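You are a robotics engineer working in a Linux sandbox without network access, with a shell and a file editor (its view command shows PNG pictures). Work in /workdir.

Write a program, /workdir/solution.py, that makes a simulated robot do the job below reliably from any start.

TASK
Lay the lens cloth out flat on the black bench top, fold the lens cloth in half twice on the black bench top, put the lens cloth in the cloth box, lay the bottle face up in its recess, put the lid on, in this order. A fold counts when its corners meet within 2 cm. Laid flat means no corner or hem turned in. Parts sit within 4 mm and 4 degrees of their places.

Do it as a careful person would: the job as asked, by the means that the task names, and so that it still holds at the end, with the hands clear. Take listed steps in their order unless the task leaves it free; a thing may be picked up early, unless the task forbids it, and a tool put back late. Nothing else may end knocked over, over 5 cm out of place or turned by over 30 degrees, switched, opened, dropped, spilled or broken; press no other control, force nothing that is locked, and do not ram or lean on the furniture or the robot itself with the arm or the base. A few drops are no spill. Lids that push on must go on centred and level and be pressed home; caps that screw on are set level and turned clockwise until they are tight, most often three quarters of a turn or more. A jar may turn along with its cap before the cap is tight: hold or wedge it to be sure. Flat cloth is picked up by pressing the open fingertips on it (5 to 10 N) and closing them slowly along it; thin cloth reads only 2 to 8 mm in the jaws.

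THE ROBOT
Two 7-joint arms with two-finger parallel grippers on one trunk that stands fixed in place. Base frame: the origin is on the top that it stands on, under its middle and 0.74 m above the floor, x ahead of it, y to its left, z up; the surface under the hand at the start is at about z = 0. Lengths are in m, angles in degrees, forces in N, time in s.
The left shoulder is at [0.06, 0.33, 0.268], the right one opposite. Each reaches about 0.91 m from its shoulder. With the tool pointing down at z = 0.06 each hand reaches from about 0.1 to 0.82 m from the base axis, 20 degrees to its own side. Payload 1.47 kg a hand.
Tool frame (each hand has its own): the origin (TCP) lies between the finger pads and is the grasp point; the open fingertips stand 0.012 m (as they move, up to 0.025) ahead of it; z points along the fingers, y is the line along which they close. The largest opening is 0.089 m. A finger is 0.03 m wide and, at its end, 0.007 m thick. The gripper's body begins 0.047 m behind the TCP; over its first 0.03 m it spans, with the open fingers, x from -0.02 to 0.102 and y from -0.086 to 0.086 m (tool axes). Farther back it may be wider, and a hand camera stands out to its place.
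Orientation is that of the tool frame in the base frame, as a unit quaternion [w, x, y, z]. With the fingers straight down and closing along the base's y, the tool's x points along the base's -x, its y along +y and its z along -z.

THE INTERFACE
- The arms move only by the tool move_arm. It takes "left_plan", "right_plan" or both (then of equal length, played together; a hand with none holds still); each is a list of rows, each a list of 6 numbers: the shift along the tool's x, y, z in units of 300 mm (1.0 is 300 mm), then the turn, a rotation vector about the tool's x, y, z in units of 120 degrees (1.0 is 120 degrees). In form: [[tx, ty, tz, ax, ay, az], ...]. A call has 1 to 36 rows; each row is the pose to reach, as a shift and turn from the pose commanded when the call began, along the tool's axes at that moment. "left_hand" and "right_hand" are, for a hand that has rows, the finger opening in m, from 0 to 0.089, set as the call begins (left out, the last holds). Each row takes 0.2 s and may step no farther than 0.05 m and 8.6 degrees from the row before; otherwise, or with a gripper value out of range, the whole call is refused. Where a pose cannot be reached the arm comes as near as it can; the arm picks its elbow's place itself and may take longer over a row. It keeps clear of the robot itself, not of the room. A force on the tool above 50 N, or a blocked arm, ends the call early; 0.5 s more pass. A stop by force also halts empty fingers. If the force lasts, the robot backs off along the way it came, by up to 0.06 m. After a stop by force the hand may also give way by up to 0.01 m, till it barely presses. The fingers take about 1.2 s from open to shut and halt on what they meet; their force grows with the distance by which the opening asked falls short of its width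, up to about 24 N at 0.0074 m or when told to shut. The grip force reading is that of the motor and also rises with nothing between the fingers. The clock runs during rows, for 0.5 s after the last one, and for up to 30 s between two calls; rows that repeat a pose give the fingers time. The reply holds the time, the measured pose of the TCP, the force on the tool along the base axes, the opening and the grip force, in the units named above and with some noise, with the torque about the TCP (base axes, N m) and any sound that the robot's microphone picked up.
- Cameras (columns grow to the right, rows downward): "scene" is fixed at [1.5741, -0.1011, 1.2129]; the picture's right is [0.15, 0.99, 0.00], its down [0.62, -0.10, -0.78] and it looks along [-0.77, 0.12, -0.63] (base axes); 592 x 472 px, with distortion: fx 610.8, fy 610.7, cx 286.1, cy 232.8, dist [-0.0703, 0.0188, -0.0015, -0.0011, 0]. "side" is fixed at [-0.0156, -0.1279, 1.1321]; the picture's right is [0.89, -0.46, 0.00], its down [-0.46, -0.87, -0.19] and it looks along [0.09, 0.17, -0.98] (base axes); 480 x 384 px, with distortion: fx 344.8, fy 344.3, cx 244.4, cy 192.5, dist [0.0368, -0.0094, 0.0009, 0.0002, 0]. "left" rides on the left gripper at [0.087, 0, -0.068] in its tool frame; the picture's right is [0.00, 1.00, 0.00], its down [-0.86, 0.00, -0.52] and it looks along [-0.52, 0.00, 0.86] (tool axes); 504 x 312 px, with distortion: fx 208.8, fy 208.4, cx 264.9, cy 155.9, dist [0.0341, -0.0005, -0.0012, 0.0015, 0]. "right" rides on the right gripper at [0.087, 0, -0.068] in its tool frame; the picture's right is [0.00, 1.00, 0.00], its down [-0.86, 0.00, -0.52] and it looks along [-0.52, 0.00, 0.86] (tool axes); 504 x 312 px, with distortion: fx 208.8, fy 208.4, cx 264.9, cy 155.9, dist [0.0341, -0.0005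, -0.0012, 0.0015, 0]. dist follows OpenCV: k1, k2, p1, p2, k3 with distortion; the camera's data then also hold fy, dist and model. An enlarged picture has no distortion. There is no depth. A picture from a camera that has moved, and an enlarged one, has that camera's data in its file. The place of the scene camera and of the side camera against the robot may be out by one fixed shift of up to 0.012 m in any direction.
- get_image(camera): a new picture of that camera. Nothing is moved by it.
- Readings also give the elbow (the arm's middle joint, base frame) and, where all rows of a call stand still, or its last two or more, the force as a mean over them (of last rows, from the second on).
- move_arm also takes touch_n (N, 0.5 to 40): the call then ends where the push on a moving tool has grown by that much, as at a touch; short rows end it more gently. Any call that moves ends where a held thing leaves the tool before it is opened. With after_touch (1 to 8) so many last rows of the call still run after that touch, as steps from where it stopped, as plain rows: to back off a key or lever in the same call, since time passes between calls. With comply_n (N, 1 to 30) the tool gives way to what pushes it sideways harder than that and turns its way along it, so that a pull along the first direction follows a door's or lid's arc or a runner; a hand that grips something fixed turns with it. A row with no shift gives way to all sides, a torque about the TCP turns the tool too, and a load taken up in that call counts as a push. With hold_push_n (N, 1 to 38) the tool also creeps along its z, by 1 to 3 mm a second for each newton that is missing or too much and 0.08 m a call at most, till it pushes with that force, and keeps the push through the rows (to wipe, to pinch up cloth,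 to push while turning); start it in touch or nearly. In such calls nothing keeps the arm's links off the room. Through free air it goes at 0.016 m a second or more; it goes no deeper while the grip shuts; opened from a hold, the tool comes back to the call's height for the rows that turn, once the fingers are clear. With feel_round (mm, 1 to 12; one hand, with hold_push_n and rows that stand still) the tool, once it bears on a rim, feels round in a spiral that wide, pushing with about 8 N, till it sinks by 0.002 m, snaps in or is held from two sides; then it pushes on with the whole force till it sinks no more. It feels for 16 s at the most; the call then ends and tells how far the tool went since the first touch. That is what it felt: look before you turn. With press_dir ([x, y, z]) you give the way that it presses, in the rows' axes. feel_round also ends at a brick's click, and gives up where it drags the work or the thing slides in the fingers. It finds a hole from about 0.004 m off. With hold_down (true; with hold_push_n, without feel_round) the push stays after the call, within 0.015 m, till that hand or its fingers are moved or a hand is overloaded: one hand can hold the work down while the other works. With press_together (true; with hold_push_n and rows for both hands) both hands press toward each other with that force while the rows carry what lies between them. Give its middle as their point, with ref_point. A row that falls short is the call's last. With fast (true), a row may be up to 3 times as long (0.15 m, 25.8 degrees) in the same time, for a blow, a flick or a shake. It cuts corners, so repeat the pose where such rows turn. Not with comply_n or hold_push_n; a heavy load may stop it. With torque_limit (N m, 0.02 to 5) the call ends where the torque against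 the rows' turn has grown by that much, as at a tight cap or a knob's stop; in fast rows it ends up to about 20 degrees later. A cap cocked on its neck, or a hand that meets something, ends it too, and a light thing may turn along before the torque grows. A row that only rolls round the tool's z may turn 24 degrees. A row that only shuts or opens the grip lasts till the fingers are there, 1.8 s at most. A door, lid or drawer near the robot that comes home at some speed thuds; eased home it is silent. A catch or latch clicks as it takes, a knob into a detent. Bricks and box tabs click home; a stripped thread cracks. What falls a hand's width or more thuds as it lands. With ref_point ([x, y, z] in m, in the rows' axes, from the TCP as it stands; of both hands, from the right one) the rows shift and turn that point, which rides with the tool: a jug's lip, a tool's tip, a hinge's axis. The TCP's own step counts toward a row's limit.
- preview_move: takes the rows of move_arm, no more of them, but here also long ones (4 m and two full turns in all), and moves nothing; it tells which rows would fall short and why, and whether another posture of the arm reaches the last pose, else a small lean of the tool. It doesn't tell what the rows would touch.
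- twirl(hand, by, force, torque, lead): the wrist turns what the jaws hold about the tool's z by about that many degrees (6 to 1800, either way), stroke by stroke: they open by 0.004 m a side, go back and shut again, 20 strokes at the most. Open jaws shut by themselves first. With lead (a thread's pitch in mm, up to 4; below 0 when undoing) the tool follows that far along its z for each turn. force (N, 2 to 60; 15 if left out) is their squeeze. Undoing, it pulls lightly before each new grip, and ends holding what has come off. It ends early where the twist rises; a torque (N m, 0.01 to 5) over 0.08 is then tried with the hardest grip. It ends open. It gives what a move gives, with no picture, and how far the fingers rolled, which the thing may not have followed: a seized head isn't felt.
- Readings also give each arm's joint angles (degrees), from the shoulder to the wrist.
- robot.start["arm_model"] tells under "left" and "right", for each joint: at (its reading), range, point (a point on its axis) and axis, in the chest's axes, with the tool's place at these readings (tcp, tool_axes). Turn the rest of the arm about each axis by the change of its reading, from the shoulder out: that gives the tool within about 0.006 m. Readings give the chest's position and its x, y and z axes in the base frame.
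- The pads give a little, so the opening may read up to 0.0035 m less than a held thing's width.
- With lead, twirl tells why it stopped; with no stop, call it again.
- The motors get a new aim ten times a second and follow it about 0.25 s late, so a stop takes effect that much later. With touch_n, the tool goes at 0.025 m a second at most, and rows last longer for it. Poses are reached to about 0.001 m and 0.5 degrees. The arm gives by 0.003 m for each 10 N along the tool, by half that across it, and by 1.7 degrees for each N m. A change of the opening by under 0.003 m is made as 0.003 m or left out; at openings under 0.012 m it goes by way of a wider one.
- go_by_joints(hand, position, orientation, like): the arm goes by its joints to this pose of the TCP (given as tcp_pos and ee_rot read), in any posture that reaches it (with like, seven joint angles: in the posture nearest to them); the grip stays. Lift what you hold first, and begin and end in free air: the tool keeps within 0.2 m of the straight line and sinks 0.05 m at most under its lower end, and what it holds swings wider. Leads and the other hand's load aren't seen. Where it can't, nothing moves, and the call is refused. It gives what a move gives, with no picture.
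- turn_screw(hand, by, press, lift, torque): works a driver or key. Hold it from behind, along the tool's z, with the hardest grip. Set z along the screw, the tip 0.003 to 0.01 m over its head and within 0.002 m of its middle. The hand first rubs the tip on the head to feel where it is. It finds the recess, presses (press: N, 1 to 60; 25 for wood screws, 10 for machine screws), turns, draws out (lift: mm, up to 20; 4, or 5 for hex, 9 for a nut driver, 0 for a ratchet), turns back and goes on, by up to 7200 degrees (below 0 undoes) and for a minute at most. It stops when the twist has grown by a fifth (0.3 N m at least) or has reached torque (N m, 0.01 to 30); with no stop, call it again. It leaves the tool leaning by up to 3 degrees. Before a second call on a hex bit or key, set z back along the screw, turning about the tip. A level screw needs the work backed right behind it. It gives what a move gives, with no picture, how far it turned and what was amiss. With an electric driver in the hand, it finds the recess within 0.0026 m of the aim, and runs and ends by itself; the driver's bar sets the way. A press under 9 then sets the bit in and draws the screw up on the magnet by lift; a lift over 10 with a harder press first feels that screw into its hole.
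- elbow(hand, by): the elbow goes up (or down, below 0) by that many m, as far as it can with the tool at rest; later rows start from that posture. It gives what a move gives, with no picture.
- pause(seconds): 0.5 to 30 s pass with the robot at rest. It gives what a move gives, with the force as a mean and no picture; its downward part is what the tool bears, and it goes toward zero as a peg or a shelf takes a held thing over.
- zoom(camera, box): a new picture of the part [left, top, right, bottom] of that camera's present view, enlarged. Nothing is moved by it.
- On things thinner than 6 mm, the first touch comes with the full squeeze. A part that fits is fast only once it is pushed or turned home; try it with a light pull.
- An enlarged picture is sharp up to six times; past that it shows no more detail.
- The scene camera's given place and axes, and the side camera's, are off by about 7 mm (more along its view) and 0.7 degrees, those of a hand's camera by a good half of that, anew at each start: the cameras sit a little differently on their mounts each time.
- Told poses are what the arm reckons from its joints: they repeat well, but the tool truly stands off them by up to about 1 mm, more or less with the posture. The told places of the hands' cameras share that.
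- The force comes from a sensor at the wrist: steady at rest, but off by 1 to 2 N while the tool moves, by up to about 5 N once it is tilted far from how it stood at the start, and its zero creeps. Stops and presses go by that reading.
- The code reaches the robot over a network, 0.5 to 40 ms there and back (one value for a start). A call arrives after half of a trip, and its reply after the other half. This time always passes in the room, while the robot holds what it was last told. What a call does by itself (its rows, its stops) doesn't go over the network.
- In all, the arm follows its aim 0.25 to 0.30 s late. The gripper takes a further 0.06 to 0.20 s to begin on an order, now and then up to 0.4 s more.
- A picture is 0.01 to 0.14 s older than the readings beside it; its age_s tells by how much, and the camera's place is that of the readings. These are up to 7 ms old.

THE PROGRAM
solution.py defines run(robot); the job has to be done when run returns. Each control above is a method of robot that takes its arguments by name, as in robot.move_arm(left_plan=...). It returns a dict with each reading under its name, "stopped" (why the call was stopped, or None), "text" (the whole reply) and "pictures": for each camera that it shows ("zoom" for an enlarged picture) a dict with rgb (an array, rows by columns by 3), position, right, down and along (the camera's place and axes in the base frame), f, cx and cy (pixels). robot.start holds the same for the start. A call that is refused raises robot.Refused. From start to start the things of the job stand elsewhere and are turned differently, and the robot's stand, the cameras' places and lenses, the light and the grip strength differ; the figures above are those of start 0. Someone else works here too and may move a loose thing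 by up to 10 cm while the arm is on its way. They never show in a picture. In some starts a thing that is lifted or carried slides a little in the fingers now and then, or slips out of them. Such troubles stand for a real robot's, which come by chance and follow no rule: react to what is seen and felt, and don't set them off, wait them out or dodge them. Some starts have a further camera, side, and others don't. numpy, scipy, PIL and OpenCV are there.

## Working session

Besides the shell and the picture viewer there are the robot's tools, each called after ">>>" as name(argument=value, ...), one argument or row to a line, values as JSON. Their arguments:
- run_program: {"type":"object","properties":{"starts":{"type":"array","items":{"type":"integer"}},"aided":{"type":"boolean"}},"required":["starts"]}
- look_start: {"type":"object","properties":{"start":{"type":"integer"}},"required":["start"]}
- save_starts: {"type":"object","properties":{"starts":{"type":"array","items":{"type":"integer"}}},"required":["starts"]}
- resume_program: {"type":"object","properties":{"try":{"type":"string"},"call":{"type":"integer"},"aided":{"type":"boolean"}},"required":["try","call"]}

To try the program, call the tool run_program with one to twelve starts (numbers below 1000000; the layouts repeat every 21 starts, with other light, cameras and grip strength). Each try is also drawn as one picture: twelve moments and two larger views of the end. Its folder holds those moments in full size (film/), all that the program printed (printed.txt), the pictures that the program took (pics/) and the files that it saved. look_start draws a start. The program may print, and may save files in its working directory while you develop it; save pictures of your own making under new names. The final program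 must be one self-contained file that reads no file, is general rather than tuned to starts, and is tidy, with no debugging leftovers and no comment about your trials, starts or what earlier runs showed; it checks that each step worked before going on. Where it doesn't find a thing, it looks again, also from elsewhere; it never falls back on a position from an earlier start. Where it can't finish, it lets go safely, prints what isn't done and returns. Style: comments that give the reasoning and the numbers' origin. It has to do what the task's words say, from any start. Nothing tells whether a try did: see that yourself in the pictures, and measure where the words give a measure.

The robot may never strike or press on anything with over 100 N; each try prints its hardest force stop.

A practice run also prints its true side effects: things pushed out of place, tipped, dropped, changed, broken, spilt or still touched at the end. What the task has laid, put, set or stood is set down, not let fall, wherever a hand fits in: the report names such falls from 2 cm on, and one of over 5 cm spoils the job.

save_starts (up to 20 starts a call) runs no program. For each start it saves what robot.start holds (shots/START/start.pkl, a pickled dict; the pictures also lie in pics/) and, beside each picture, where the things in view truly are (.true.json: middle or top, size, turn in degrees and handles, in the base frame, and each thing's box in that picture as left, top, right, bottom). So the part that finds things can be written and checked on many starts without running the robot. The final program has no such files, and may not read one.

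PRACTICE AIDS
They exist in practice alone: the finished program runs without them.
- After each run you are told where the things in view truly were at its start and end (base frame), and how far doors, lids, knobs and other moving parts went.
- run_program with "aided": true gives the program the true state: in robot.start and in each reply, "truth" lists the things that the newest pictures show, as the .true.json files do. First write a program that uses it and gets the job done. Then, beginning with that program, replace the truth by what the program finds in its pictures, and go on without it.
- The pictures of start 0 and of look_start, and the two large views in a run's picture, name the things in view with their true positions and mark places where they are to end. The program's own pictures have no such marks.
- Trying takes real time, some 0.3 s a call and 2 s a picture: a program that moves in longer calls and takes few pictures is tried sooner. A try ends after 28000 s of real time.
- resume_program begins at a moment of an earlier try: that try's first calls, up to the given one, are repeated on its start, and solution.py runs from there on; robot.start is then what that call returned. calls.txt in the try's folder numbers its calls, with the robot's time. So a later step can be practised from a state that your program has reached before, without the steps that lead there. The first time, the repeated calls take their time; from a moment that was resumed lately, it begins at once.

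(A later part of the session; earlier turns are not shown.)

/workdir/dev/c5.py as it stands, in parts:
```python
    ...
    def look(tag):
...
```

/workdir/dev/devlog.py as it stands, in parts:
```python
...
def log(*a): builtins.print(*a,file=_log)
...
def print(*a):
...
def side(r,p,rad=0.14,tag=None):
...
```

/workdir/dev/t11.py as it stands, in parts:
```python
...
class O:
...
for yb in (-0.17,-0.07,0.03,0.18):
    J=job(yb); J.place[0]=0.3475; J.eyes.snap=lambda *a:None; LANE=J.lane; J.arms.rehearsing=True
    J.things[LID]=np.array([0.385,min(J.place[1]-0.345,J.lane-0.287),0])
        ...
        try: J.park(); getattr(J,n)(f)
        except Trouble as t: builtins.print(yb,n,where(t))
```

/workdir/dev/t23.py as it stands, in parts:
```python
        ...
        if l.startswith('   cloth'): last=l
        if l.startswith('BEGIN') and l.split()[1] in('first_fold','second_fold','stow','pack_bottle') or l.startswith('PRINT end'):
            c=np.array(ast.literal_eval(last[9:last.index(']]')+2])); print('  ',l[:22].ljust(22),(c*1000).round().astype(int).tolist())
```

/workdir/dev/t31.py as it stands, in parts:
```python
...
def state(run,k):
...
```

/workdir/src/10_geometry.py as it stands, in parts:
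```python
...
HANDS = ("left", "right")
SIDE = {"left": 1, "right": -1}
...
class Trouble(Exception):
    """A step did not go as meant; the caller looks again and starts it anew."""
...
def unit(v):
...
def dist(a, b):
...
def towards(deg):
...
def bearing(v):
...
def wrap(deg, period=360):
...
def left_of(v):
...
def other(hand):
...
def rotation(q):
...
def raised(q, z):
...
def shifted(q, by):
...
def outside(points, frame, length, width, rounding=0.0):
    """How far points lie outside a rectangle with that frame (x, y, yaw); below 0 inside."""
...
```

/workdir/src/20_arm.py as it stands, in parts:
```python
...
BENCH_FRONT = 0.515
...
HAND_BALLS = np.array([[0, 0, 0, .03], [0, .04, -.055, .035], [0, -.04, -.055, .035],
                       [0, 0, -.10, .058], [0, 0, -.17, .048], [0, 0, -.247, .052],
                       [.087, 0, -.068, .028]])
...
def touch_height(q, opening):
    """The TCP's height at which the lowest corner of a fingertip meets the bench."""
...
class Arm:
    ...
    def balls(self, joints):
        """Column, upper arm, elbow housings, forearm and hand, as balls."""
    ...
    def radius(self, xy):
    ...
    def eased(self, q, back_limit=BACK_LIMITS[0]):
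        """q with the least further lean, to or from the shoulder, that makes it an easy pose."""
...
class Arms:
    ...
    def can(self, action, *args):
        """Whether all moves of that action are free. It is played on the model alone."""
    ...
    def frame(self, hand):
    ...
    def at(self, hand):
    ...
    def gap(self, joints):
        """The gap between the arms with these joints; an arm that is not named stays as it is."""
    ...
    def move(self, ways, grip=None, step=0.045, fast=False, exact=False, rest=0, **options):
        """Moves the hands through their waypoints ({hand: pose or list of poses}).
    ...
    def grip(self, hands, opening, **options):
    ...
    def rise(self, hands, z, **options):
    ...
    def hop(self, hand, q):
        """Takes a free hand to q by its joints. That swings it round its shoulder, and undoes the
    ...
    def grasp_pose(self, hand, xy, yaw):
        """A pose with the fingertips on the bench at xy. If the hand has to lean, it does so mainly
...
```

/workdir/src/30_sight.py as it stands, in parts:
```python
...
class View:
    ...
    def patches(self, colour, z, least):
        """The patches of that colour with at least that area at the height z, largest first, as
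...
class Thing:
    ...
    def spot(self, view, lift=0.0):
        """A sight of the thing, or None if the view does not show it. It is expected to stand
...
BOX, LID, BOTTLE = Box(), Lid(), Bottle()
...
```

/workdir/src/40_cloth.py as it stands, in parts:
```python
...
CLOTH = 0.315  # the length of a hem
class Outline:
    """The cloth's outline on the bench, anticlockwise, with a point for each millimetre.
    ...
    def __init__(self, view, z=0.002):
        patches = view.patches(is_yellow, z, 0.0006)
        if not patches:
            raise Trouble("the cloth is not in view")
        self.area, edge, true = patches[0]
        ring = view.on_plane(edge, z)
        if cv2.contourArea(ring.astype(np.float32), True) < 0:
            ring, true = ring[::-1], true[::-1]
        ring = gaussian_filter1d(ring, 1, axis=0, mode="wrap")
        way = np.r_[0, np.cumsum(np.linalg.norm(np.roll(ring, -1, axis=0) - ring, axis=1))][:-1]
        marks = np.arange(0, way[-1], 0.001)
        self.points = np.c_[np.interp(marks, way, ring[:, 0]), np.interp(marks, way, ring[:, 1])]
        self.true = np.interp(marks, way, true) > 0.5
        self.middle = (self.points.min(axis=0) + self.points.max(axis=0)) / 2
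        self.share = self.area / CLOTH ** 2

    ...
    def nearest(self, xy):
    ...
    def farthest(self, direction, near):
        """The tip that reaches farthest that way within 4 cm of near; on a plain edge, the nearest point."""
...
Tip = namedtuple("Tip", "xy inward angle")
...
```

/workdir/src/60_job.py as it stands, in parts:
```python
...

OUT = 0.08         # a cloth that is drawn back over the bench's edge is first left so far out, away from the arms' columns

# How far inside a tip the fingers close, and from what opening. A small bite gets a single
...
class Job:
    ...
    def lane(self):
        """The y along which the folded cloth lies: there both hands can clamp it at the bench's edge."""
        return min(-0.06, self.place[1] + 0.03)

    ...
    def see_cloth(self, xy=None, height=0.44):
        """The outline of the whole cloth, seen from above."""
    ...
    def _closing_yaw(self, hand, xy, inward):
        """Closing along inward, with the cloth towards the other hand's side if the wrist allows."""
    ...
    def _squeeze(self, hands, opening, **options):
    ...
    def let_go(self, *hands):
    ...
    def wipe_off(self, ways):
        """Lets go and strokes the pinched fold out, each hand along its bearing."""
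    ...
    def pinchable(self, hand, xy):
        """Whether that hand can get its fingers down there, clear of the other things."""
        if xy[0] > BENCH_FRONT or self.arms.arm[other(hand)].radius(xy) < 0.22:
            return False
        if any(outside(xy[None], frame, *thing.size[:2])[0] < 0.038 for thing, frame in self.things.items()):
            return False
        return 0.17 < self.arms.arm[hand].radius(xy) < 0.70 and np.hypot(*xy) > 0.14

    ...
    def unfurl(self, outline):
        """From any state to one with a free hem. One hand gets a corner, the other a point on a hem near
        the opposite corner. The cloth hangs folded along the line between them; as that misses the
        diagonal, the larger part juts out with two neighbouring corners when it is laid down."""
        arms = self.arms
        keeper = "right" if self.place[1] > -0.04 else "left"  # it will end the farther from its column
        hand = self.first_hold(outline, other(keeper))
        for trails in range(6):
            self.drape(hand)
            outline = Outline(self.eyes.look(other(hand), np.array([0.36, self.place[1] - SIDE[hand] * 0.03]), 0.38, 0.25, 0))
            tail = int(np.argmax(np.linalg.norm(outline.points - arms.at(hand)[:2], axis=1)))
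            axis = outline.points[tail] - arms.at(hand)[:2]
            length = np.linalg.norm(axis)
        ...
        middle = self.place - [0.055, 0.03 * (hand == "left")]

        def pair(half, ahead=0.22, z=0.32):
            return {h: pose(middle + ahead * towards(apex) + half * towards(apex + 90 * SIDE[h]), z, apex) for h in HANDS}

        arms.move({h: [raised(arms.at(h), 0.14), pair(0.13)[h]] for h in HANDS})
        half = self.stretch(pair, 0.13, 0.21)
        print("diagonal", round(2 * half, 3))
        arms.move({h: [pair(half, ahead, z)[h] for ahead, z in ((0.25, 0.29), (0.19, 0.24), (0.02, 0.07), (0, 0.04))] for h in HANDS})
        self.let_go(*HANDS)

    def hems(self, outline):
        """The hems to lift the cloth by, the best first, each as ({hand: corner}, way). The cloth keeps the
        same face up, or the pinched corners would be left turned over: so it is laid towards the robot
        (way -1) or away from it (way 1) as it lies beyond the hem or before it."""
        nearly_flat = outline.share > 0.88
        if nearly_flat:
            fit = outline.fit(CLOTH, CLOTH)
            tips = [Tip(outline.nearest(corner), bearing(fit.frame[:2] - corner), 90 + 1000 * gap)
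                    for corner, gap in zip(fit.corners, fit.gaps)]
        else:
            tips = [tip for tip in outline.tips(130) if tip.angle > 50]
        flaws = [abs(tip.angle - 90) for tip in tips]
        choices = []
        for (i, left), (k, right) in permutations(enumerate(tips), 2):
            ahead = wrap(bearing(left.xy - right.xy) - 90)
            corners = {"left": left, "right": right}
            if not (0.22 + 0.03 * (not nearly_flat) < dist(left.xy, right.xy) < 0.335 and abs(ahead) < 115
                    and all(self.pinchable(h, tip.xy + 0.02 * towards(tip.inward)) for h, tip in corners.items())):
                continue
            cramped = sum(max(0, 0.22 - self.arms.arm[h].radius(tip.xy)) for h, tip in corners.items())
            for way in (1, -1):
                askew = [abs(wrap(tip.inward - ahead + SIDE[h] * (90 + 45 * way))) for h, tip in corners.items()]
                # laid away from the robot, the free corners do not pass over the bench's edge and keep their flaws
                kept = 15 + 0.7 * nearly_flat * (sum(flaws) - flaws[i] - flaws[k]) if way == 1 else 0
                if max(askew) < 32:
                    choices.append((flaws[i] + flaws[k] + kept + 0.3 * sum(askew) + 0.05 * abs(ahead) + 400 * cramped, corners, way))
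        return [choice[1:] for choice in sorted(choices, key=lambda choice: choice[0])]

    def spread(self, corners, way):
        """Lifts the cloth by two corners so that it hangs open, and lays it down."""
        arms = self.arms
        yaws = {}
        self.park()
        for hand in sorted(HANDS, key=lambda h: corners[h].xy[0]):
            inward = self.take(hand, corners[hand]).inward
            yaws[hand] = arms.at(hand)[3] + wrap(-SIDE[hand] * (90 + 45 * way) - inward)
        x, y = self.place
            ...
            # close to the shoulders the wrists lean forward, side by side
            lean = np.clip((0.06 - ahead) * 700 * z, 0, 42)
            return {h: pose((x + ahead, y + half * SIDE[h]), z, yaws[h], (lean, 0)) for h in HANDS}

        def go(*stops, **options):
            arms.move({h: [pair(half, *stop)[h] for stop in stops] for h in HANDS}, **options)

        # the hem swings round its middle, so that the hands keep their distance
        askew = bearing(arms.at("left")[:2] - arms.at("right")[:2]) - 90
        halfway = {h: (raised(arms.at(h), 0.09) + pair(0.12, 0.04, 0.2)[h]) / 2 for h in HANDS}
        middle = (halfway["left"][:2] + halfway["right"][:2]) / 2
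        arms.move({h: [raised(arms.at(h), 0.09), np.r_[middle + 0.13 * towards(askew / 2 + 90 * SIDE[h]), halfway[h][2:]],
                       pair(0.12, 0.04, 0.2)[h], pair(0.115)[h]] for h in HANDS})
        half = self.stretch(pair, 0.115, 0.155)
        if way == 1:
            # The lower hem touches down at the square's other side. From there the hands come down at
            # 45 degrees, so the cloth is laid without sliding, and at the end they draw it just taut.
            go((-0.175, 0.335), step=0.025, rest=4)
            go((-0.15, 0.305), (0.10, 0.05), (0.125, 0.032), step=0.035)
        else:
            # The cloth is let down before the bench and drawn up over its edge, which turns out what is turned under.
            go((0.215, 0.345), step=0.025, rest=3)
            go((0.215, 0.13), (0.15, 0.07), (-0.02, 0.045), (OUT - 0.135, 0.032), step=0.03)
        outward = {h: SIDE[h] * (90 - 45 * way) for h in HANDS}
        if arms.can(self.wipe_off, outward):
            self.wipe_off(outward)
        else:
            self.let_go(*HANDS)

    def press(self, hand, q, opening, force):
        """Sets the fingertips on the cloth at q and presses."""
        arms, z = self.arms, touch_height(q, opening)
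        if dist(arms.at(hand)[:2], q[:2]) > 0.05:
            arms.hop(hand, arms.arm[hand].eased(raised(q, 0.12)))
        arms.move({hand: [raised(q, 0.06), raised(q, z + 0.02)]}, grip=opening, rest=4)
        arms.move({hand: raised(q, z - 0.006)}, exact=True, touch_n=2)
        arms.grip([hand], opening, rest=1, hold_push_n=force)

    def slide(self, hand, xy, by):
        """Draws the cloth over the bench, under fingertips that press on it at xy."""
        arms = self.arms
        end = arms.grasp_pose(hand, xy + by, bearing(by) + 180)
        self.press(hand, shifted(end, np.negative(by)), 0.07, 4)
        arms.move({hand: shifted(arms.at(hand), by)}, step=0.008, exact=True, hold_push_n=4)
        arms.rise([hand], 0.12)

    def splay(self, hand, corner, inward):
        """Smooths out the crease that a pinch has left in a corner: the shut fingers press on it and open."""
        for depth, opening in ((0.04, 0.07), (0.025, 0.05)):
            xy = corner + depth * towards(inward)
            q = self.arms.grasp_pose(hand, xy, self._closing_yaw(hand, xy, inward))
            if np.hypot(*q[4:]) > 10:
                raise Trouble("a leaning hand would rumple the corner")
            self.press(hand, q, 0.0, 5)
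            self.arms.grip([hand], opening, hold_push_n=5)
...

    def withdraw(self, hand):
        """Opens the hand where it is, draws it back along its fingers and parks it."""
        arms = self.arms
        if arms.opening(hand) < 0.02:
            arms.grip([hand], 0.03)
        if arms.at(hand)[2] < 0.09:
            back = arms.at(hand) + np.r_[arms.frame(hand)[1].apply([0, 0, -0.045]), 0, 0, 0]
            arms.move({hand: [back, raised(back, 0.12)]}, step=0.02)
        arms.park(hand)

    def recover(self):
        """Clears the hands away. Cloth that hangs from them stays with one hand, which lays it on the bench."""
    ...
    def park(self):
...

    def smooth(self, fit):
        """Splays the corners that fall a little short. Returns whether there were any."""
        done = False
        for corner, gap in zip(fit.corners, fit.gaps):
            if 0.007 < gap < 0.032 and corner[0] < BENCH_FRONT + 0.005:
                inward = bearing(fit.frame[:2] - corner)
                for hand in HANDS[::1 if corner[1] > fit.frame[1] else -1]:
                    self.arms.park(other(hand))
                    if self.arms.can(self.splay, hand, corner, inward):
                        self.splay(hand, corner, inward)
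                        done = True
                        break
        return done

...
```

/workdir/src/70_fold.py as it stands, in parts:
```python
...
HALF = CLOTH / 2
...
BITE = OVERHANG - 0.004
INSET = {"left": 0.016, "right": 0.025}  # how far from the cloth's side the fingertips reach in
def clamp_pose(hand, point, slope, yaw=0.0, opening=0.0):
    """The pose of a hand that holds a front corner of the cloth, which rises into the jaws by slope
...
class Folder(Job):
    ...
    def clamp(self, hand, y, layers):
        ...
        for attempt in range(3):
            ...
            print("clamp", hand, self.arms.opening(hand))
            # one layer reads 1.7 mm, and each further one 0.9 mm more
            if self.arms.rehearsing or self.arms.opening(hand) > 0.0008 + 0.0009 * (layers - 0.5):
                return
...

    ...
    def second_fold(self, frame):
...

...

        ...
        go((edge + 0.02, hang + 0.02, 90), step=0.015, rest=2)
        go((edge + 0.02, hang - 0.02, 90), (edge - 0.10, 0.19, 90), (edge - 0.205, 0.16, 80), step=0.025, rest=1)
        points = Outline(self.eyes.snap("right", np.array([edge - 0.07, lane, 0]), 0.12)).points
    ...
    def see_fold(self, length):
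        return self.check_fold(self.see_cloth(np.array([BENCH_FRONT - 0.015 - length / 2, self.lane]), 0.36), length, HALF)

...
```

```bash
cd /workdir && python3 - <<'E'
import re
for s in (44,47,48,53,43,51):
    L=open(f'runs/060_start{s}/log.txt').read().split('\n')
    for i,l in enumerate(L):
        if l.startswith('PRINT') and ('bottle' in l or 'lid' in l):
            print('=====',s,l[:150])
            for m in L[i-9:i]:
                if not m.startswith('   cloth') and '!!' not in m: print('    ',re.sub(r'\s+',' ',m)[:125])
E
```

```text
===== 44 PRINT moving the bottle: stopped in row 10 (right hand): the held thing left the tool; the commanded pose is now the measured one
     [#304 538s real 1045] move_arm {'right_plan': 16}
      right [ 0.333 -0.059 0.082 57.249 11.438 17.535] F [0.5, 0.0, -0.4] w 0.0 10.9 j [48, 12, -1, 125, -3, 62, -8]
     [#305 540s real 1047] move_arm {'right_plan': 1, 'right_hand': 0.041}
      right [ 0.333 -0.059 0.082 57.249 11.438 17.535] F [0.2, 0.0, -0.4] w 0.0405 0.0 j [48, 12, -1, 125, -3, 62, -8]
     [#306 540s real 1047] move_arm {'right_plan': 1}
      right [ 0.333 -0.06 0.102 57.249 11.438 17.535] F [0.4, 0.1, -0.5] w 0.0405 0.1 j [48, 10, -1, 125, -3, 65, -8]
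     [#307 541s real 1048] move_arm {'right_plan': 1}
      right [ 0.333 -0.059 0.135 57.351 11.218 17.43 ] F [0.5, 0.0, -0.4] w 0.0405 0.0 j [48, 6, -1, 123, -3, 70, -8]
===== 47 PRINT moving the bottle: the fingers met something above the bottle
     [#33 41s real 51] go_by_joints {}
      right [ 0.126 -0.173 0.121 22.414 17.065 12.898] F [-0.2, -0.3, 0.7] w 0.0889 0.2 j [57, -36, 0, 165, 8, 70, 31]
     [#34 42s real 53] move_arm {'right_plan': 6, 'right_hand': 0.064}
      right [ 0.126 -0.173 0.081 22.87 14.957 9.01 ] F [-0.1, 0.0, 0.7] w 0.0638 0.1 j [57, -35, 0, 172, 9, 58, 28]
     [#35 45s real 55] move_arm {'right_plan': 2, 'touch_n': 6}
      right [ 0.126 -0.172 0.048 22.212 13.745 5.158] F [-0.1, -0.4, 2.2] w 0.0638 0.2 j [58, -32, 0, 177, 12, 46, 26]
     [#36 46s real 56] move_arm {'right_plan': 2}
      right [ 0.126 -0.172 0.135 22.23 17.602 14.507] F [0.0, 0.1, 1.0] w 0.0638 0.1 j [56, -36, 2, 163, 8, 74, 31]
===== 47 PRINT moving the bottle: stopped in row 7 (right hand): the held thing left the tool; the commanded pose is now the measured one
     [#265 465s real 912] move_arm {'right_plan': 20}
      right [ 0.253 -0.138 0.082 148.611 23.235 -14.335] F [0.1, -1.0, 0.4] w 0.0 14.3 j [56, -13, -28, 157, 22, 50, -136]
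     [#266 466s real 913] move_arm {'right_plan': 1, 'right_hand': 0.041}
      right [ 0.253 -0.138 0.082 148.466 23.2 -14.485] F [-0.4, -1.1, 0.3] w 0.0414 0.0 j [56, -13, -28, 157, 22, 50, -136]
     [#267 467s real 914] move_arm {'right_plan': 1}
      right [ 0.253 -0.138 0.102 148.466 22.952 -14.538] F [-0.2, -1.3, -0.1] w 0.0414 0.1 j [54, -17, -27, 157, 19, 53, -132]
     [#268 468s real 914] move_arm {'right_plan': 1}
      right [ 0.252 -0.138 0.135 148.611 23.063 -14.528] F [0.0, -1.1, 0.1] w 0.0414 0.0 j [53, -23, -25, 155, 16, 59, -128]
===== 47 PRINT moving the bottle: stopped in row 16 (right hand): the held thing left the tool; the commanded pose is now the measured one
     [#278 491s real 933] move_arm {'right_plan': 22}
      right [ 0.356 -0.034 0.082 109.487 3.833 -11.287] F [-0.1, -0.9, -0.2] w 0.0 22.8 j [61, 2, -19, 142, 22, 32, -86]
     [#279 492s real 934] move_arm {'right_plan': 1, 'right_hand': 0.041}
      right [ 0.356 -0.034 0.082 109.554 3.676 -11.303] F [-0.4, -1.0, -0.2] w 0.041 0.2 j [61, 2, -19, 142, 22, 32, -86]
     [#280 494s real 934] move_arm {'right_plan': 1}
      right [ 0.356 -0.034 0.102 109.487 3.673 -11.315] F [-0.1, -0.8, -0.2] w 0.041 0.1 j [61, 0, -20, 141, 19, 35, -83]
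     [#281 494s real 935] move_arm {'right_plan': 1}
      right [ 0.356 -0.034 0.135 109.487 3.606 -11.408] F [0.0, -0.6, 0.3] w 0.041 0.1 j [60, -5, -19, 140, 14, 40, -79]
===== 47 PRINT placing the bottle: stopped in row 3 (left hand): the held thing left the tool; the commanded pose is now the measured one
     [#306 532s real 966] move_arm {'left_plan': 2, 'touch_n': 6}
      left [ 0.346 0.042 0.036 -89.319 -0.213 35.895] F [0.9, 0.4, 0.2] w 0.0635 0.0 j [67, 8, -29, 148, 93, 31, -136]
     [#307 533s real 967] move_arm {'left_plan': 1, 'left_hand': 0.0}
      left [ 0.346 0.042 0.036 -89.233 -0.158 35.998] F [0.7, 0.0, 0.5] w 0.0338 28.6 j [67, 8, -29, 148, 93, 31, -136]
     [#308 534s real 968] move_arm {'left_plan': 3}
      left [ 0.347 0.043 0.096 -89.233 -0.24 35.92 ] F [0.6, 0.1, 0.3] w 0.0015 1.4 j [67, -5, -28, 152, 72, 26, -116]
     [#309 535s real 969] move_arm {'left_plan': 1}
      left [ 0.346 0.043 0.135 -89.233 -0.24 35.92 ] F [0.5, 0.0, 0.5] w 0.0 21.5 j [63, -13, -26, 154, 56, 26, -101]
===== 48 PRINT moving the bottle: stopped in row 5 (right hand): the held thing left the tool; the commanded pose is now the measured one
     [#36 46s real 52] move_arm {'right_plan': 8}
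      right [ 0.205 -0.051 0.08 126.614 -1.738 2.157] F [-0.1, -0.3, -0.1] w 0.0 10.0 j [70, -13, -7, 158, -7, 36, -57]
     [#37 48s real 53] move_arm {'right_plan': 1, 'right_hand': 0.041}
      right [ 0.205 -0.051 0.08 126.511 -1.889 2.107] F [0.0, 0.1, 0.1] w 0.0413 0.1 j [70, -13, -7, 158, -7, 36, -57]
     [#38 48s real 54] move_arm {'right_plan': 1}
      right [ 0.205 -0.051 0.101 126.614 -1.841 1.952] F [0.1, -0.3, -0.1] w 0.0413 0.0 j [70, -17, -7, 157, -7, 40, -57]
     [#39 49s real 55] move_arm {'right_plan': 1}
      right [ 0.205 -0.051 0.135 126.511 -1.838 1.953] F [0.2, -0.2, 0.0] w 0.0413 0.1 j [70, -22, -6, 154, -6, 48, -57]
===== 53 PRINT moving the bottle: stopped in row 8 (right hand): the held thing left the tool; the commanded pose is now the measured one
     [#36 51s real 57] move_arm {'right_plan': 19}
      right [ 0.188 -0.229 0.082 59.967 10.717 18.56 ] F [-0.1, -0.4, 0.7] w 0.0 11.0 j [39, -30, 6, 169, -2, 61, -14]
     [#37 53s real 58] move_arm {'right_plan': 1, 'right_hand': 0.041}
      right [ 0.188 -0.229 0.082 59.967 10.915 18.671] F [-0.2, -0.5, 0.5] w 0.0408 0.1 j [39, -30, 6, 169, -2, 61, -14]
     [#38 54s real 59] move_arm {'right_plan': 1}
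      right [ 0.189 -0.229 0.102 60.159 13.088 20.258] F [0.2, -0.6, 0.5] w 0.0408 0.0 j [39, -30, 6, 166, -2, 68, -14]
     [#39 54s real 60] move_arm {'right_plan': 1}
      right [ 0.189 -0.228 0.135 60.062 16.545 23.207] F [0.6, -0.5, 0.6] w 0.0408 0.0 j [38, -30, 6, 159, -2, 78, -15]
===== 53 PRINT moving the bottle: the fingers met something above the bottle
     [#321 550s real 977] go_by_joints {}
      right [ 0.088 -0.173 0.12 79.937 2.444 14.792] F [-0.2, -0.7, 0.7] w 0.0889 0.1 j [78, -46, 1, 170, 1, 70, 0]
     [#322 552s real 978] move_arm {'right_plan': 5, 'right_hand': 0.064}
      right [ 0.087 -0.174 0.082 79.937 2.532 14.864] F [0.0, -0.6, 0.2] w 0.064 0.0 j [78, -40, 2, 174, 1, 60, -1]
     [#323 554s real 979] move_arm {'right_plan': 2, 'touch_n': 6}
      right [ 0.088 -0.173 0.051 79.937 2.68 14.69 ] F [-0.1, -1.1, 1.6] w 0.064 0.1 j [78, -32, 2, 176, 1, 50, -1]
     [#324 555s real 980] move_arm {'right_plan': 2}
      right [ 0.088 -0.174 0.134 80.174 2.989 14.84 ] F [-0.2, -0.5, 0.2] w 0.064 0.1 j [77, -48, 2, 169, 1, 74, -2]
===== 53 PRINT moving the bottle: stopped in row 11 (right hand): the held thing left the tool; the commanded pose is now the measured one
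     [#336 574s real 998] move_arm {'right_plan': 15}
      right [ 0.36 -0.032 0.081 67.444 5.025 11.084] F [-0.5, -0.5, 0.4] w 0.0 10.7 j [59, 12, -13, 126, -1, 52, -20]
     [#337 576s real 1000] move_arm {'right_plan': 1, 'right_hand': 0.041}
      right [ 0.36 -0.032 0.081 67.38 4.837 10.947] F [-0.4, -0.7, 0.4] w 0.0408 0.0 j [59, 12, -13, 126, -1, 52, -20]
     [#338 576s real 1000] move_arm {'right_plan': 1}
      right [ 0.359 -0.031 0.101 67.38 4.901 10.851] F [-0.4, -0.7, 0.1] w 0.0408 0.0 j [59, 10, -13, 125, -2, 55, -19]
     [#339 577s real 1001] move_arm {'right_plan': 1}
      right [ 0.36 -0.032 0.135 67.38 4.901 10.851] F [-0.3, -0.7, 0.4] w 0.0408 0.1 j [59, 6, -13, 123, -2, 61, -19]
===== 53 PRINT placing the bottle: stopped in row 7 (left hand): the held thing left the tool; the commanded pose is now the measured one
     [#367 617s real 1036] move_arm {'left_plan': 19}
      left [ 0.323 0.113 0.097 -90.494 7.169 18.79 ] F [-0.3, -0.8, -0.3] w 0.0 23.0 j [49, -13, -19, 156, 27, 35, -81]
     [#368 618s real 1038] move_arm {'left_plan': 1, 'left_hand': 0.041}
      left [ 0.323 0.113 0.097 -90.494 7.088 18.711] F [-0.3, -0.6, -0.4] w 0.0411 0.0 j [49, -13, -19, 156, 27, 35, -81]
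     [#369 619s real 1038] move_arm {'left_plan': 1}
      left [ 0.323 0.113 0.117 -90.411 6.907 18.704] F [-0.3, -0.6, -0.4] w 0.0411 0.1 j [48, -16, -18, 155, 23, 39, -78]
     [#370 620s real 1039] move_arm {'left_plan': 1}
      left [ 0.323 0.113 0.136 -90.411 6.907 18.704] F [-0.2, -0.6, 0.2] w 0.0411 0.0 j [46, -19, -17, 154, 20, 42, -75]
===== 43 PRINT moving the bottle: the bottle is not in the fingers
      right [ 0.033 -0.151 0.036 -133.178 9.827 11.142] F [0.4, 0.3, 0.6] w 0.0636 0.1 j [112, -28, -31, 177, -8, 40, -133]
     [#446 767s real 1261] move_arm {'right_plan': 1, 'right_hand': 0.0}
      right [ 0.033 -0.152 0.036 -133.178 9.827 11.142] F [0.4, 0.1, 0.6] w 0.0 22.8 j [112, -28, -31, 177, -8, 40, -133]
     [#447 769s real 1261] move_arm {'right_plan': 1, 'right_hand': 0.041}
      right [ 0.033 -0.152 0.036 -133.178 9.827 11.142] F [0.4, 0.1, 0.5] w 0.0412 0.0 j [112, -28, -31, 177, -8, 40, -133]
     [#448 769s real 1262] move_arm {'right_plan': 1}
      right [ 0.033 -0.151 0.056 -133.178 9.873 11.037] F [0.4, 0.3, 0.3] w 0.0412 0.1 j [110, -35, -29, 176, -9, 47, -131]
     [#449 770s real 1262] move_arm {'right_plan': 2}
      right [ 0.033 -0.151 0.135 -133.284 9.887 11.032] F [0.1, 0.6, 0.1] w 0.0412 0.0 j [108, -50, -23, 169, -7, 69, -128]
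===== 51 PRINT moving the lid: the lid is not in the fingers
      right [ 0.37 -0.334 0.04 12.288 -0.354 0.077] F [0.1, -0.1, 0.2] w 0.064 0.1 j [1, -6, -2, 161, -1, 24, -12]
     [#35 47s real 53] move_arm {'right_plan': 1, 'right_hand': 0.0}
      right [ 0.369 -0.334 0.04 12.288 -0.354 0.077] F [0.1, -0.2, 0.3] w 0.0 20.9 j [1, -6, -2, 161, -1, 24, -12]
     [#36 48s real 54] move_arm {'right_plan': 1, 'right_hand': 0.054000000000000006}
      right [ 0.369 -0.334 0.04 12.288 -0.354 0.077] F [0.0, -0.2, 0.2] w 0.0535 0.0 j [1, -6, -2, 161, -1, 24, -12]
     [#37 49s real 55] move_arm {'right_plan': 1}
      right [ 0.369 -0.334 0.06 12.288 -0.48 0.179] F [-0.2, 0.0, 0.3] w 0.0535 0.0 j [1, -11, -2, 161, -1, 29, -12]
     [#38 50s real 56] move_arm {'right_plan': 2}
      right [ 0.37 -0.334 0.136 12.288 -0.366 0.191] F [-0.3, -0.2, 0.5] w 0.0535 0.0 j [1, -24, -2, 156, -1, 47, -11]
```

```bash
cd /workdir && grep -h "PRINT end" runs/0[456]*/log.txt | tr '\n' ' ' | sed 's/PRINT end//g'; echo; cat > dev/t35.py <<'E'
exec(open('/workdir/dev/t31.py').read().split("if __name__")[0])
J,o,t=state('060_start52',240); A=J.arms
for x,y,yaw in ((0.485,-0.08,2),(0.473,-0.077,6),(0.46,-0.07,8),(0.473,-0.1,6),(0.473,-0.11,6)):
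    out=[]
    for slope in (30,40,50,60,70):
        q=clamp_pose('left', np.r_[(x-BITE-0.001, y) + (HALF / 2 - INSET['left']) * towards(yaw + 90), 0.02], slope, yaw)
        b=np.c_[q[:3]+rotation(q).apply(HAND_BALLS[:,:3]),HAND_BALLS[:,3]]
        g=np.hypot(np.maximum(outside(b[:,:2],J.things[BOX],0.28,0.21),0),np.maximum(b[:,2]-0.05,0))-b[:,3]
        out.append((slope,int(g.argmin()),float(round(g.min(),3))))
    print(x,y,yaw,out)
E
python3 dev/t35.py; sed -i 's/^for yb in.*/for yb,dl in product((-0.17,),(0.03,0.02,0.01,0,-0.01)):/; s/LANE=J.lane;/Folder.lane=J.place[1]+dl; LANE=J.lane;/; s/builtins.print(yb,n/builtins.print(yb,dl,n/' dev/t11.py; python3 dev/t11.py; grep -n -A12 "BEGIN second_fold" runs/060_start52/log.txt | head -5; grep -B12 "PRINT clamp right 0.0127" runs/060_start52/log.txt | cut -c1-140
```

```text
 0.49659612372471257 0.028054313131744592 -10.029263389132746 0.20059781171787766 [[0.512, 0.004, 0.001], [0.475, -0.072, 0.006], [0.258, -0.07, 0.144], [0.299, 0.067, 0.052]]  0.48854932301901316 0.00518698382067681 -3.7994094845279425 0.16289948175057778 [[0.486, -0.069, 0.003], [0.477, -0.077, 0.007], [0.258, -0.069, 0.137], [0.258, -0.067, 0.124]]  0.513098577379581 0.013624917512212759 -36.04108024617754 0.23129704620490626 [[0.515, 0.01, 0.001], [0.499, -0.106, 0.006], [0.255, -0.071, 0.121], [0.357, 0.133, 0.009]]  [ 0.466 -0.048  1.74   0.16 ] [[0.461, 0.031, 0.002], [0.451, 0.027, 0.012], [0.302, 0.0, 0.165], [0.306, 0.013, 0.188]]  [ 0.517 -0.05   1.373  0.161] [[0.512, 0.029, 0.003], [0.502, 0.026, 0.012], [0.33, 0.0, 0.189], [0.329, 0.014, 0.184]]  [ 0.483 -0.053  3.767  0.159]  [ 0.479 -0.075  2.616  0.161]  [ 0.479 -0.063 -0.307  0.159]  [ 0.482 -0.056  1.079  0.16 ]  [ 0.491 -0.047  5.587  0.16 ]  [ 0.481 -0.054  2.139  0.159]  [ 0.481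 -0.063  3.732  0.158]  [ 0.484 -0.061  2.332  0.159]  [ 0.485 -0.043  4.513  0.161]  [ 0.485 -0.08   2.435  0.16 ]  [ 0.491 -0.059  1.065  0.161]  [ 0.473 -0.082  3.239  0.161]  [ 0.473 -0.077  5.724  0.162]  [ 0.48  -0.054  0.661  0.16 ] 
0.485 -0.08 2 [(30, 3, 0.021), (40, 3, 0.016), (50, 3, 0.011), (60, 3, 0.006), (70, 3, 0.002)]
0.473 -0.077 6 [(30, 3, -0.001), (40, 3, -0.005), (50, 3, -0.008), (60, 3, -0.009), (70, 3, -0.008)]
0.46 -0.07 8 [(30, 3, -0.02), (40, 3, -0.021), (50, 3, -0.019), (60, 3, -0.015), (70, 3, -0.009)]
0.473 -0.1 6 [(30, 3, -0.0), (40, 3, -0.004), (50, 3, -0.006), (60, 3, -0.006), (70, 3, -0.005)]
0.473 -0.11 6 [(30, 3, 0.003), (40, 3, -0.0), (50, 3, -0.002), (60, 3, -0.002), (70, 3, -0.001)]
556:BEGIN second_fold 240
557-[#241 405s real 718] go_by_joints {}
558-     right [ 0.42  -0.45   0.26   0.115 -0.229  0.229] F [0.2, -0.5, -0.3] w 0.0888 0.0 j [-15, -18, -2, 130, -1, 67, -17]
559-[#242 407s real 720] go_by_joints {}
560-     left [  0.558  -0.019   0.11  -42.772  47.693  69.104] F [0.5, 1.0, -0.1] w 0.0137 0.0 j [12, 64, -2, 64, 72, 104, -51]
[#257 432s real 775] move_arm {'right_plan': 7, 'right_hand': 0.07}
     right [  0.536  -0.154   0.041  43.173  47.808 -69.285] F [0.4, -0.4, -0.3] w 0.0699 0.0 j [-20, 70, 25, 71, 36, 99, -56]
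[#258 433s real 778] move_arm {'right_plan': 2, 'right_hand': 0.055}
     right [  0.539  -0.157   0.033  42.397  48.048 -69.345] F [-0.1, -0.5, 0.1] w 0.0549 0.0 j [-19, 72, 24, 69, 36, 100, -55]
[#259 434s real 781] move_arm {'right_plan': 2, 'right_hand': 0.04}
     right [  0.541  -0.159   0.026  43.173  47.808 -69.285] F [-0.2, -0.3, 0.0] w 0.04 0.1 j [-19, 74, 24, 67, 36, 100, -56]
[#260 435s real 784] move_arm {'right_plan': 2, 'right_hand': 0.03}
     right [  0.544  -0.16    0.021  42.942  48.123 -69.494] F [-0.1, -0.5, -0.2] w 0.03 0.1 j [-19, 75, 24, 65, 36, 101, -55]
[#261 436s real 787] move_arm {'right_plan': 2, 'right_hand': 0.016}
     right [  0.544  -0.159   0.015  42.053  47.405 -69.771] F [0.0, -0.4, -0.5] w 0.016 1.2 j [-19, 76, 24, 65, 36, 100, -55]
[#262 438s real 795] move_arm {'right_plan': 4, 'right_hand': 0.0}
     right [  0.545  -0.16    0.007  43.116  47.709 -69.165] F [-0.1, 0.1, -0.7] w 0.0127 28.0 j [-18, 77, 24, 63, 35, 101, -56]
PRINT clamp right 0.0127
```

```bash
cd /workdir && cat > dev/t36.py <<'E'
exec(open('/workdir/dev/t31.py').read().split("if __name__")[0])
for a,way,ah in (('060_start42:389',-1,93),('060_start42:389',1,95),('060_start46:416',-1,94),('060_start53:223',1,95)):
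    run,k=a.split(':'); J,o,t=state(run,int(k)); A=J.arms
    c,w=[(c,w) for c,w in J.hems(o) if w==way and abs(wrap(bearing(c['left'].xy-c['right'].xy)-90)-ah)<3][0]
    f0=A._objection
    def ob(course):
        course=list(course); r=f0(course)
        if r and 'meet' in r and len(course[0])==2:
            g=[A.gap(j) for j in course]; i=int(np.argmin(g)); b=[A.arm[h].balls(course[i][h]) for h in HANDS]
            D=np.linalg.norm(b[0][:,None,:3]-b[1][None,:,:3],axis=2)-b[0][:,None,3]-b[1][None,:,3]; m=np.unravel_index(D.argmin(),D.shape)
            print(a,way,i,len(g),(np.array(g)*1e3).round().astype(int),m,b[0][m[0]].round(2),b[1][m[1]].round(2),[A.at(h).round(2).tolist() for h in HANDS]); A._objection=f0
        return r
    A._objection=ob; A.can(J.spread,c,w)
E
python3 dev/t36.py
```

```text
060_start42:389 -1 4 19 [  48    3  -51  -69 -111  -68  -62  -45  -51  -53  -40  -30  -40   33  105  103  101   99   96] (np.int64(13), np.int64(13)) [ 0.31 -0.06  0.37  0.06] [ 0.32 -0.07  0.37  0.06] [[0.2, -0.12, 0.05, -41.8, -0.0, 0.0], [0.49, -0.1, 0.05, 49.27, -0.0, -0.0]]
060_start42:389 1 5 20 [ 73  52  32 -32 -82 -91 -79 -61 -36 -51 -70 -50 -26 -42  16  61  58  56  53  51] (np.int64(13), np.int64(13)) [0.29 0.12 0.37 0.06] [0.32 0.13 0.37 0.06] [[0.2, 0.16, 0.05, 49.56, -3.0, -3.0], [0.48, 0.19, 0.05, 138.75, -0.0, -0.0]]
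060_start46:416 -1 4 19 [  48    3  -50  -70 -112  -68  -62  -44  -50  -52  -39  -30  -40   33  105  103  101   99   96] (np.int64(13), np.int64(13)) [ 0.31 -0.06  0.37  0.06] [ 0.32 -0.06  0.37  0.06] [[0.2, -0.12, 0.05, -41.6, -0.0, 0.0], [0.5, -0.1, 0.05, 49.05, -0.0, -0.0]]
060_start53:223 1 4 19 [ 90  32 -31 -76 -95 -78 -56 -30 -51 -65 -46 -25 -43  16  61  58  56  53  51] (np.int64(13), np.int64(13)) [0.29 0.1  0.37 0.06] [0.31 0.1  0.37 0.06] [[0.18, 0.12, 0.05, 50.17, -0.0, -0.0], [0.47, 0.15, 0.05, 139.99, -0.0, -0.0]]
```

```bash
cd /workdir && cat dev/ed.py && python3 - <<'E'
import re
p='src/60_job.py'; s=open(p).read()
def between(a,b,new):
    global s
    i=s.index(a); j=s.index(b,i) if b else len(s); s=s[:i]+new+s[j:]
s=s.replace('''OUT = 0.08         # a cloth that is drawn back over the bench's edge is first left so far out, away from the arms' columns
''','''OUT = 0.07         # the cloth is laid down so far ahead of its place, and then drawn back over the bench's edge
''')
s=s.replace("return min(-0.06, self.place[1] + 0.03)","return min(-0.06, self.place[1] + 0.02)")
s=s.replace(".radius(xy) < 0.22:\n            return False",".radius(xy) < 0.17:\n            return False").replace("[0] < 0.038 for thing","[0] < 0.03 for thing")
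s=s.replace('''juts out with two neighbouring corners when it is laid down."""''','''juts out with two neighbouring corners when it is laid down.
        Returns where the first hand's corner lies."""''')
s=s.replace('''(0, 0.04))] for h in HANDS})
        self.let_go(*HANDS)
''','''(0, 0.04))] for h in HANDS})
        self.let_go(*HANDS)
        return arms.at(hand)[:2]
''')
between("    def hems(self, outline):","    def spread(",'''    def hems(self, tips, flaws, nearly_flat):
        """The hems to lift the cloth by, the best first, each as ({hand: corner}, way). The cloth keeps the
        same face up, or the pinched corners would be left turned over: so it is laid towards the robot
        (way -1) or away from it (way 1) as it lies beyond the hem or before it. The corners that end at
        the front pass over the bench's edge, which cures most flaws."""
        choices = []
        for (i, left), (k, right) in permutations(enumerate(tips), 2):
            ahead = wrap(bearing(left.xy - right.xy) - 90)
            corners = {"left": left, "right": right}
            if not (0.25 - 0.03 * nearly_flat < dist(left.xy, right.xy) < 0.335 and abs(ahead) < 115
                    and all(self.pinchable(h, tip.xy + 0.02 * towards(tip.inward)) for h, tip in corners.items())):
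                continue
            cramped = sum(max(0, 0.2 - self.arms.arm[h].radius(tip.xy)) for h, tip in corners.items())
            held = flaws[i] + flaws[k]
            free = sum(flaws) - held
            for way, left_over in {1: 0.2 * held + 0.7 * free, -1: 8 + held + 0.1 * free}.items():
                askew = [abs(wrap(tip.inward - ahead + SIDE[h] * (90 + 45 * way))) for h, tip in corners.items()]
                if max(askew) < 34:
                    cost = (left_over if nearly_flat else held) + 0.3 * sum(askew) + 0.03 * abs(ahead) + 200 * cramped
                    choices.append((cost, corners, way))
        return [choice[1:] for choice in sorted(choices, key=lambda choice: choice[0])]

''')
s=s.replace('askew = bearing(arms.at("left")[:2] - arms.at("right")[:2]) - 90','askew = wrap(bearing(arms.at("left")[:2] - arms.at("right")[:2]) - 90)')
between("        if way == 1:\n            # The lower hem","    def withdraw(",'''        if way == 1:
            # The lower hem touches down at the square's other side. From there the hands come down at
            # 45 degrees, so the cloth is laid without sliding; then they draw it taut and let its corners drop.
            go((-0.175, 0.335), step=0.025, rest=4)
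            go((-0.15, 0.305), (0.10, 0.05), (0.125, 0.036), (0.125 + OUT, 0.03), step=0.035)
            return self.let_go(*HANDS)
        # The cloth is let down before the bench and drawn up over its edge.
        go((0.215, 0.345), step=0.025, rest=3)
        go((0.215, 0.13), (0.15, 0.07), (-0.02, 0.045), (OUT - 0.125, 0.032), step=0.03)
        outward = {h: 135 * SIDE[h] for h in HANDS}
        if arms.can(self.wipe_off, outward):
            self.wipe_off(outward)
        else:
            self.let_go(*HANDS)

    def press(self, hand, q, opening, force):
        """Sets the fingertips on the cloth at q and presses. The last millimetres go slowly, as the bench is hard."""
        arms, z = self.arms, touch_height(q, opening)
        if dist(arms.at(hand)[:2], q[:2]) > 0.05:
            arms.hop(hand, arms.arm[hand].eased(raised(q, 0.12)))
        if arms.at(hand)[2] > z + 0.02:
            arms.move({hand: [raised(q, 0.06), raised(q, z + 0.02)]}, grip=opening, rest=3)
            arms.move({hand: raised(q, z + 0.005)}, exact=True, touch_n=2)
        arms.move({hand: raised(q, z - 0.005)}, exact=True, step=0.0015, touch_n=2)
        arms.grip([hand], opening, rest=1, hold_push_n=force)

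    def slide(self, hand, q, opening, by):
        """Draws the cloth over the bench, under fingertips that press on it at q."""
        self.press(hand, q, opening, 4)
        self.arms.move({hand: shifted(self.arms.at(hand), by)}, step=0.008, exact=True, hold_push_n=4)
        self.arms.rise([hand], 0.12)

    def upright(self, hand, xy, inward):
        """A pose at xy in which the flat ends of both fingers bear on the cloth, one behind the other along inward."""
        q = self.arms.grasp_pose(hand, xy, self._closing_yaw(hand, xy, inward))
        if np.hypot(*q[4:]) > 5:
            raise Trouble("a leaning hand would rumple the corner")
        return q

    def tease(self, hand, tip, by):
        """Flattens a ridge behind a corner: the edge of the shut fingers pins the tip and draws it out by that much."""
        outward = towards(tip.inward + 180)
        self.slide(hand, self.upright(hand, tip.xy + 0.002 * outward, tip.inward), 0.0, by * outward)

    def knead(self, hand, corner, inward):
        """Flattens a tip that curls up. The cloth keeps a sharp crease until it is creased the other way: so the
        outer finger strokes the tip down and pins it, and the fingers raise a ridge behind it and smooth that out."""
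        arms = self.arms
        q = self.upright(hand, corner + 0.026 * towards(inward), inward)
        hover = raised(q, touch_height(q, 0.04) + 0.005)
        behind = shifted(hover, 0.035 * towards(inward))
        arms.hop(hand, raised(behind, 0.12))
        arms.move({hand: [raised(behind, 0.045), behind]}, grip=0.04, rest=1)
        arms.move({hand: hover}, exact=True, step=0.012)
        self.press(hand, q, 0.04, 5)
        for opening in (0.012, 0.046):
            self._squeeze([hand], opening, hold_push_n=5)
        arms.rise([hand], 0.12)

''')
between("    def smooth(self, fit):",None,'''    def by_either_hand(self, hands, action, *args):
        """Does the action with the first of these hands that is free to. Returns whether one was."""
        for hand in hands:
            self.arms.park(other(hand))
            if self.arms.can(action, hand, *args):
                action(hand, *args)
                return True
        return False

    def inspect(self, outline, corner, inward):
        """The true tip at that corner of the outline, and its height. From over the cloth's middle a raised tip
        seems farther out than it is; a close view from another side shows by how much."""
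        yaw = self._closing_yaw("right", corner, inward)
        outlines = outline, Outline(self.eyes.look("right", corner, 0.21, 0.08, yaw))
        tips = [o.farthest(inward + 180, corner).xy for o in outlines]
        slants = [(tip - o.eye[:2]) / o.eye[2] for tip, o in zip(tips, outlines)]
        base = slants[0] - slants[1]
        height = max(0, (tips[0] - tips[1]) @ base / max(base @ base, 0.1))
        return Tip(tips[1] - height * slants[1], inward, 90), height

    def tend(self, outline, fit, may_touch):
        """Looks closely at each corner and mends it where that can be done on the spot.
        Returns the corners' flaws (1 is as much as a fold can bear), or None if a corner was touched."""
        flaws, touched = [], False
        for corner in fit.corners:
            inward = bearing(fit.frame[:2] - corner)
            self.arms.park("left")
            tip, height = self.inspect(outline, corner, inward)
            short = (tip.xy - corner) @ towards(inward)
            print("corner", corner, round(short * 1000), round(height * 1000))
            flaws.append(max(short / 0.011, height / 0.013))
            if may_touch and height > 0.013:
                touched |= self.by_either_hand(HANDS[::-1], self.knead, corner, inward)
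            elif may_touch and 0.009 < short < 0.024:
                touched |= self.by_either_hand(HANDS[::-1], self.tease, tip, short - 0.001)
        return None if touched else np.array(flaws)

    def draw(self, outline, by):
        """Draws the cloth that far over the bench, by the side that goes ahead, so that it stays flat."""
        offsets = outline.points - outline.middle
        in_line = np.abs(offsets @ left_of(unit(by))) < 0.04
        lead = outline.middle + ((offsets[in_line] @ unit(by)).max() - 0.05) * unit(by)
        by = by + 0.008 * unit(by)  # what the cloth lags behind the fingers

        def pull(hand):
            end = self.arms.grasp_pose(hand, lead + by, bearing(by) + 180)
            self.slide(hand, shifted(end, -by), 0.07, by)

        if not self.by_either_hand(HANDS[::1 if lead[1] < 0 else -1], pull):
            raise Trouble("the cloth cannot be drawn that way")

    def lay_anew(self, outline, fit, flaws, sure):
        """Spreads the cloth by its most promising hem. sure: where a true corner is known to lie, or None.
        Returns whether there was a hem."""
        nearly_flat = outline.share > 0.88
        if nearly_flat:
            tips = [Tip(outline.nearest(corner), bearing(fit.frame[:2] - corner), 90) for corner in fit.corners]
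            flaws = 20 * np.clip(flaws - 0.7, 0, 2)
        else:
            tips = [tip for tip in outline.tips(130) if tip.angle > 30]
            flaws = [0 if sure is not None and dist(tip.xy, sure) < 0.05 else abs(tip.angle - 90) + 10 for tip in tips]
        self.park()
        hem = next((hem for hem in self.hems(tips, flaws, nearly_flat) if self.arms.can(self.spread, *hem)), None)
        if hem:
            print("way", hem[1], int(wrap(bearing(hem[0]["left"].xy - hem[0]["right"].xy) - 90)))
            self.spread(*hem)
        return hem is not None

    def flatten(self):
        """Works until the cloth lies flat. Returns its frame."""
        sure, share_before, draws, tendings = None, 0.4, 0, 0
        for rounds in range(60):
            try:
                outline = self.see_cloth()
                fit = outline.fit(CLOTH, CLOTH)
                print(f"share {outline.share:.2f} stray {fit.stray:.3f} {(fit.gaps*1000).round()} {(fit.excess*1000).round()}")
                off_place = self.place - fit.frame[:2]
                if outline.points[:, 0].max() > BENCH_FRONT - 0.002 and draws < 4:
                    near = outline.points[np.abs(outline.points[:, 1] - outline.middle[1]) < 0.04, 0].min()
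                    back = np.clip(near - self.place[0] + CLOTH / 2, 0.005, 0.12)
                    draws += 1
                    self.draw(outline, np.array([-back, np.clip(self.place[1] - outline.middle[1], -back / 3, back / 3)]))
                    continue
                if outline.share > 0.88 and np.hypot(*off_place) > 0.025 + 0.015 * draws:
                    draws += 1
                    self.draw(outline, off_place)
                    continue
                # A corner that is turned in by as little as 2 cm leaves a gap of 14 mm.
                flaws, misfit = fit.gaps / 0.011, max(fit.stray / 0.009, np.abs(fit.excess).max() / 0.013)
                if flaws.max() < 1.8 and misfit < 1.8:
                    flaws = self.tend(outline, fit, tendings < 2)
                    if flaws is None:
                        tendings += 1
                        continue
                    if max(flaws.max(), misfit) < 1 + 0.007 * rounds:
                        return fit.frame
                # Spreading is tried again only as long as it opens the cloth further.
                promising = sure is not None or outline.share > min(0.75, share_before + 0.05)
                known, sure, share_before, draws, tendings = sure, None, outline.share, 0, 0
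                if not (promising and self.lay_anew(outline, fit, flaws, known)):
                    sure = self.unfurl(outline)
            except Trouble as trouble:
                print(f"laying the cloth flat: {trouble}")
                self.recover()
        raise Trouble("the cloth would not lie flat")

''')
open(p,'w').write(s+"\n")
p='src/40_cloth.py'; s=open(p).read()
s=s.replace("        self.area, edge, true = patches[0]\n","        self.area, edge, true = patches[0]\n        self.eye = view.position\n")
open(p,'w').write(s)
p='src/70_fold.py'; s=open(p).read()
s=s.replace('''            # one layer reads 1.7 mm, and each further one 0.9 mm more
            if self.arms.rehearsing or self.arms.opening(hand) > 0.0008 + 0.0009 * (layers - 0.5):''','''            # one layer reads 1.7 mm, and each further one 0.9 mm more; far more is a bunch
            if self.arms.rehearsing or layers - 0.5 < (self.arms.opening(hand) - 0.0008) / 0.0009 < layers + 4:''')
s=s.replace("(edge - 0.205, 0.16, 80)","(edge - 0.196, 0.16, 80)").replace("self.lane]), 0.36), length","self.lane]), 0.42), length")
open(p,'w').write(s)
E
sed -n '/def see_cloth/,/raise Trouble/p' src/60_job.py | head -5; grep -n "outward = {h" -B2 -A2 src/60_job.py
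```

```text
def edit(p,pairs):
    s=open(p).read()
    for a,b,new in pairs:
        i=s.index(a); j=s.index(b,i) if b else i+len(a)
        s=s[:i]+new+s[j:]
    open(p,'w').write(s)
    def see_cloth(self, xy=None, height=0.44):
        """The outline of the whole cloth, seen from above."""
        looks = [("right", self.place if xy is None else xy)] + [(h, np.array(place)) for h in HANDS for place in SEARCH[h][:2]]
        for hand, place in looks:
            try:
323-        go((0.215, 0.345), step=0.025, rest=3)
324-        go((0.215, 0.13), (0.15, 0.07), (-0.02, 0.045), (OUT - 0.125, 0.032), step=0.03)
325:        outward = {h: 135 * SIDE[h] for h in HANDS}
326-        if arms.can(self.wipe_off, outward):
327-            self.wipe_off(outward)
```

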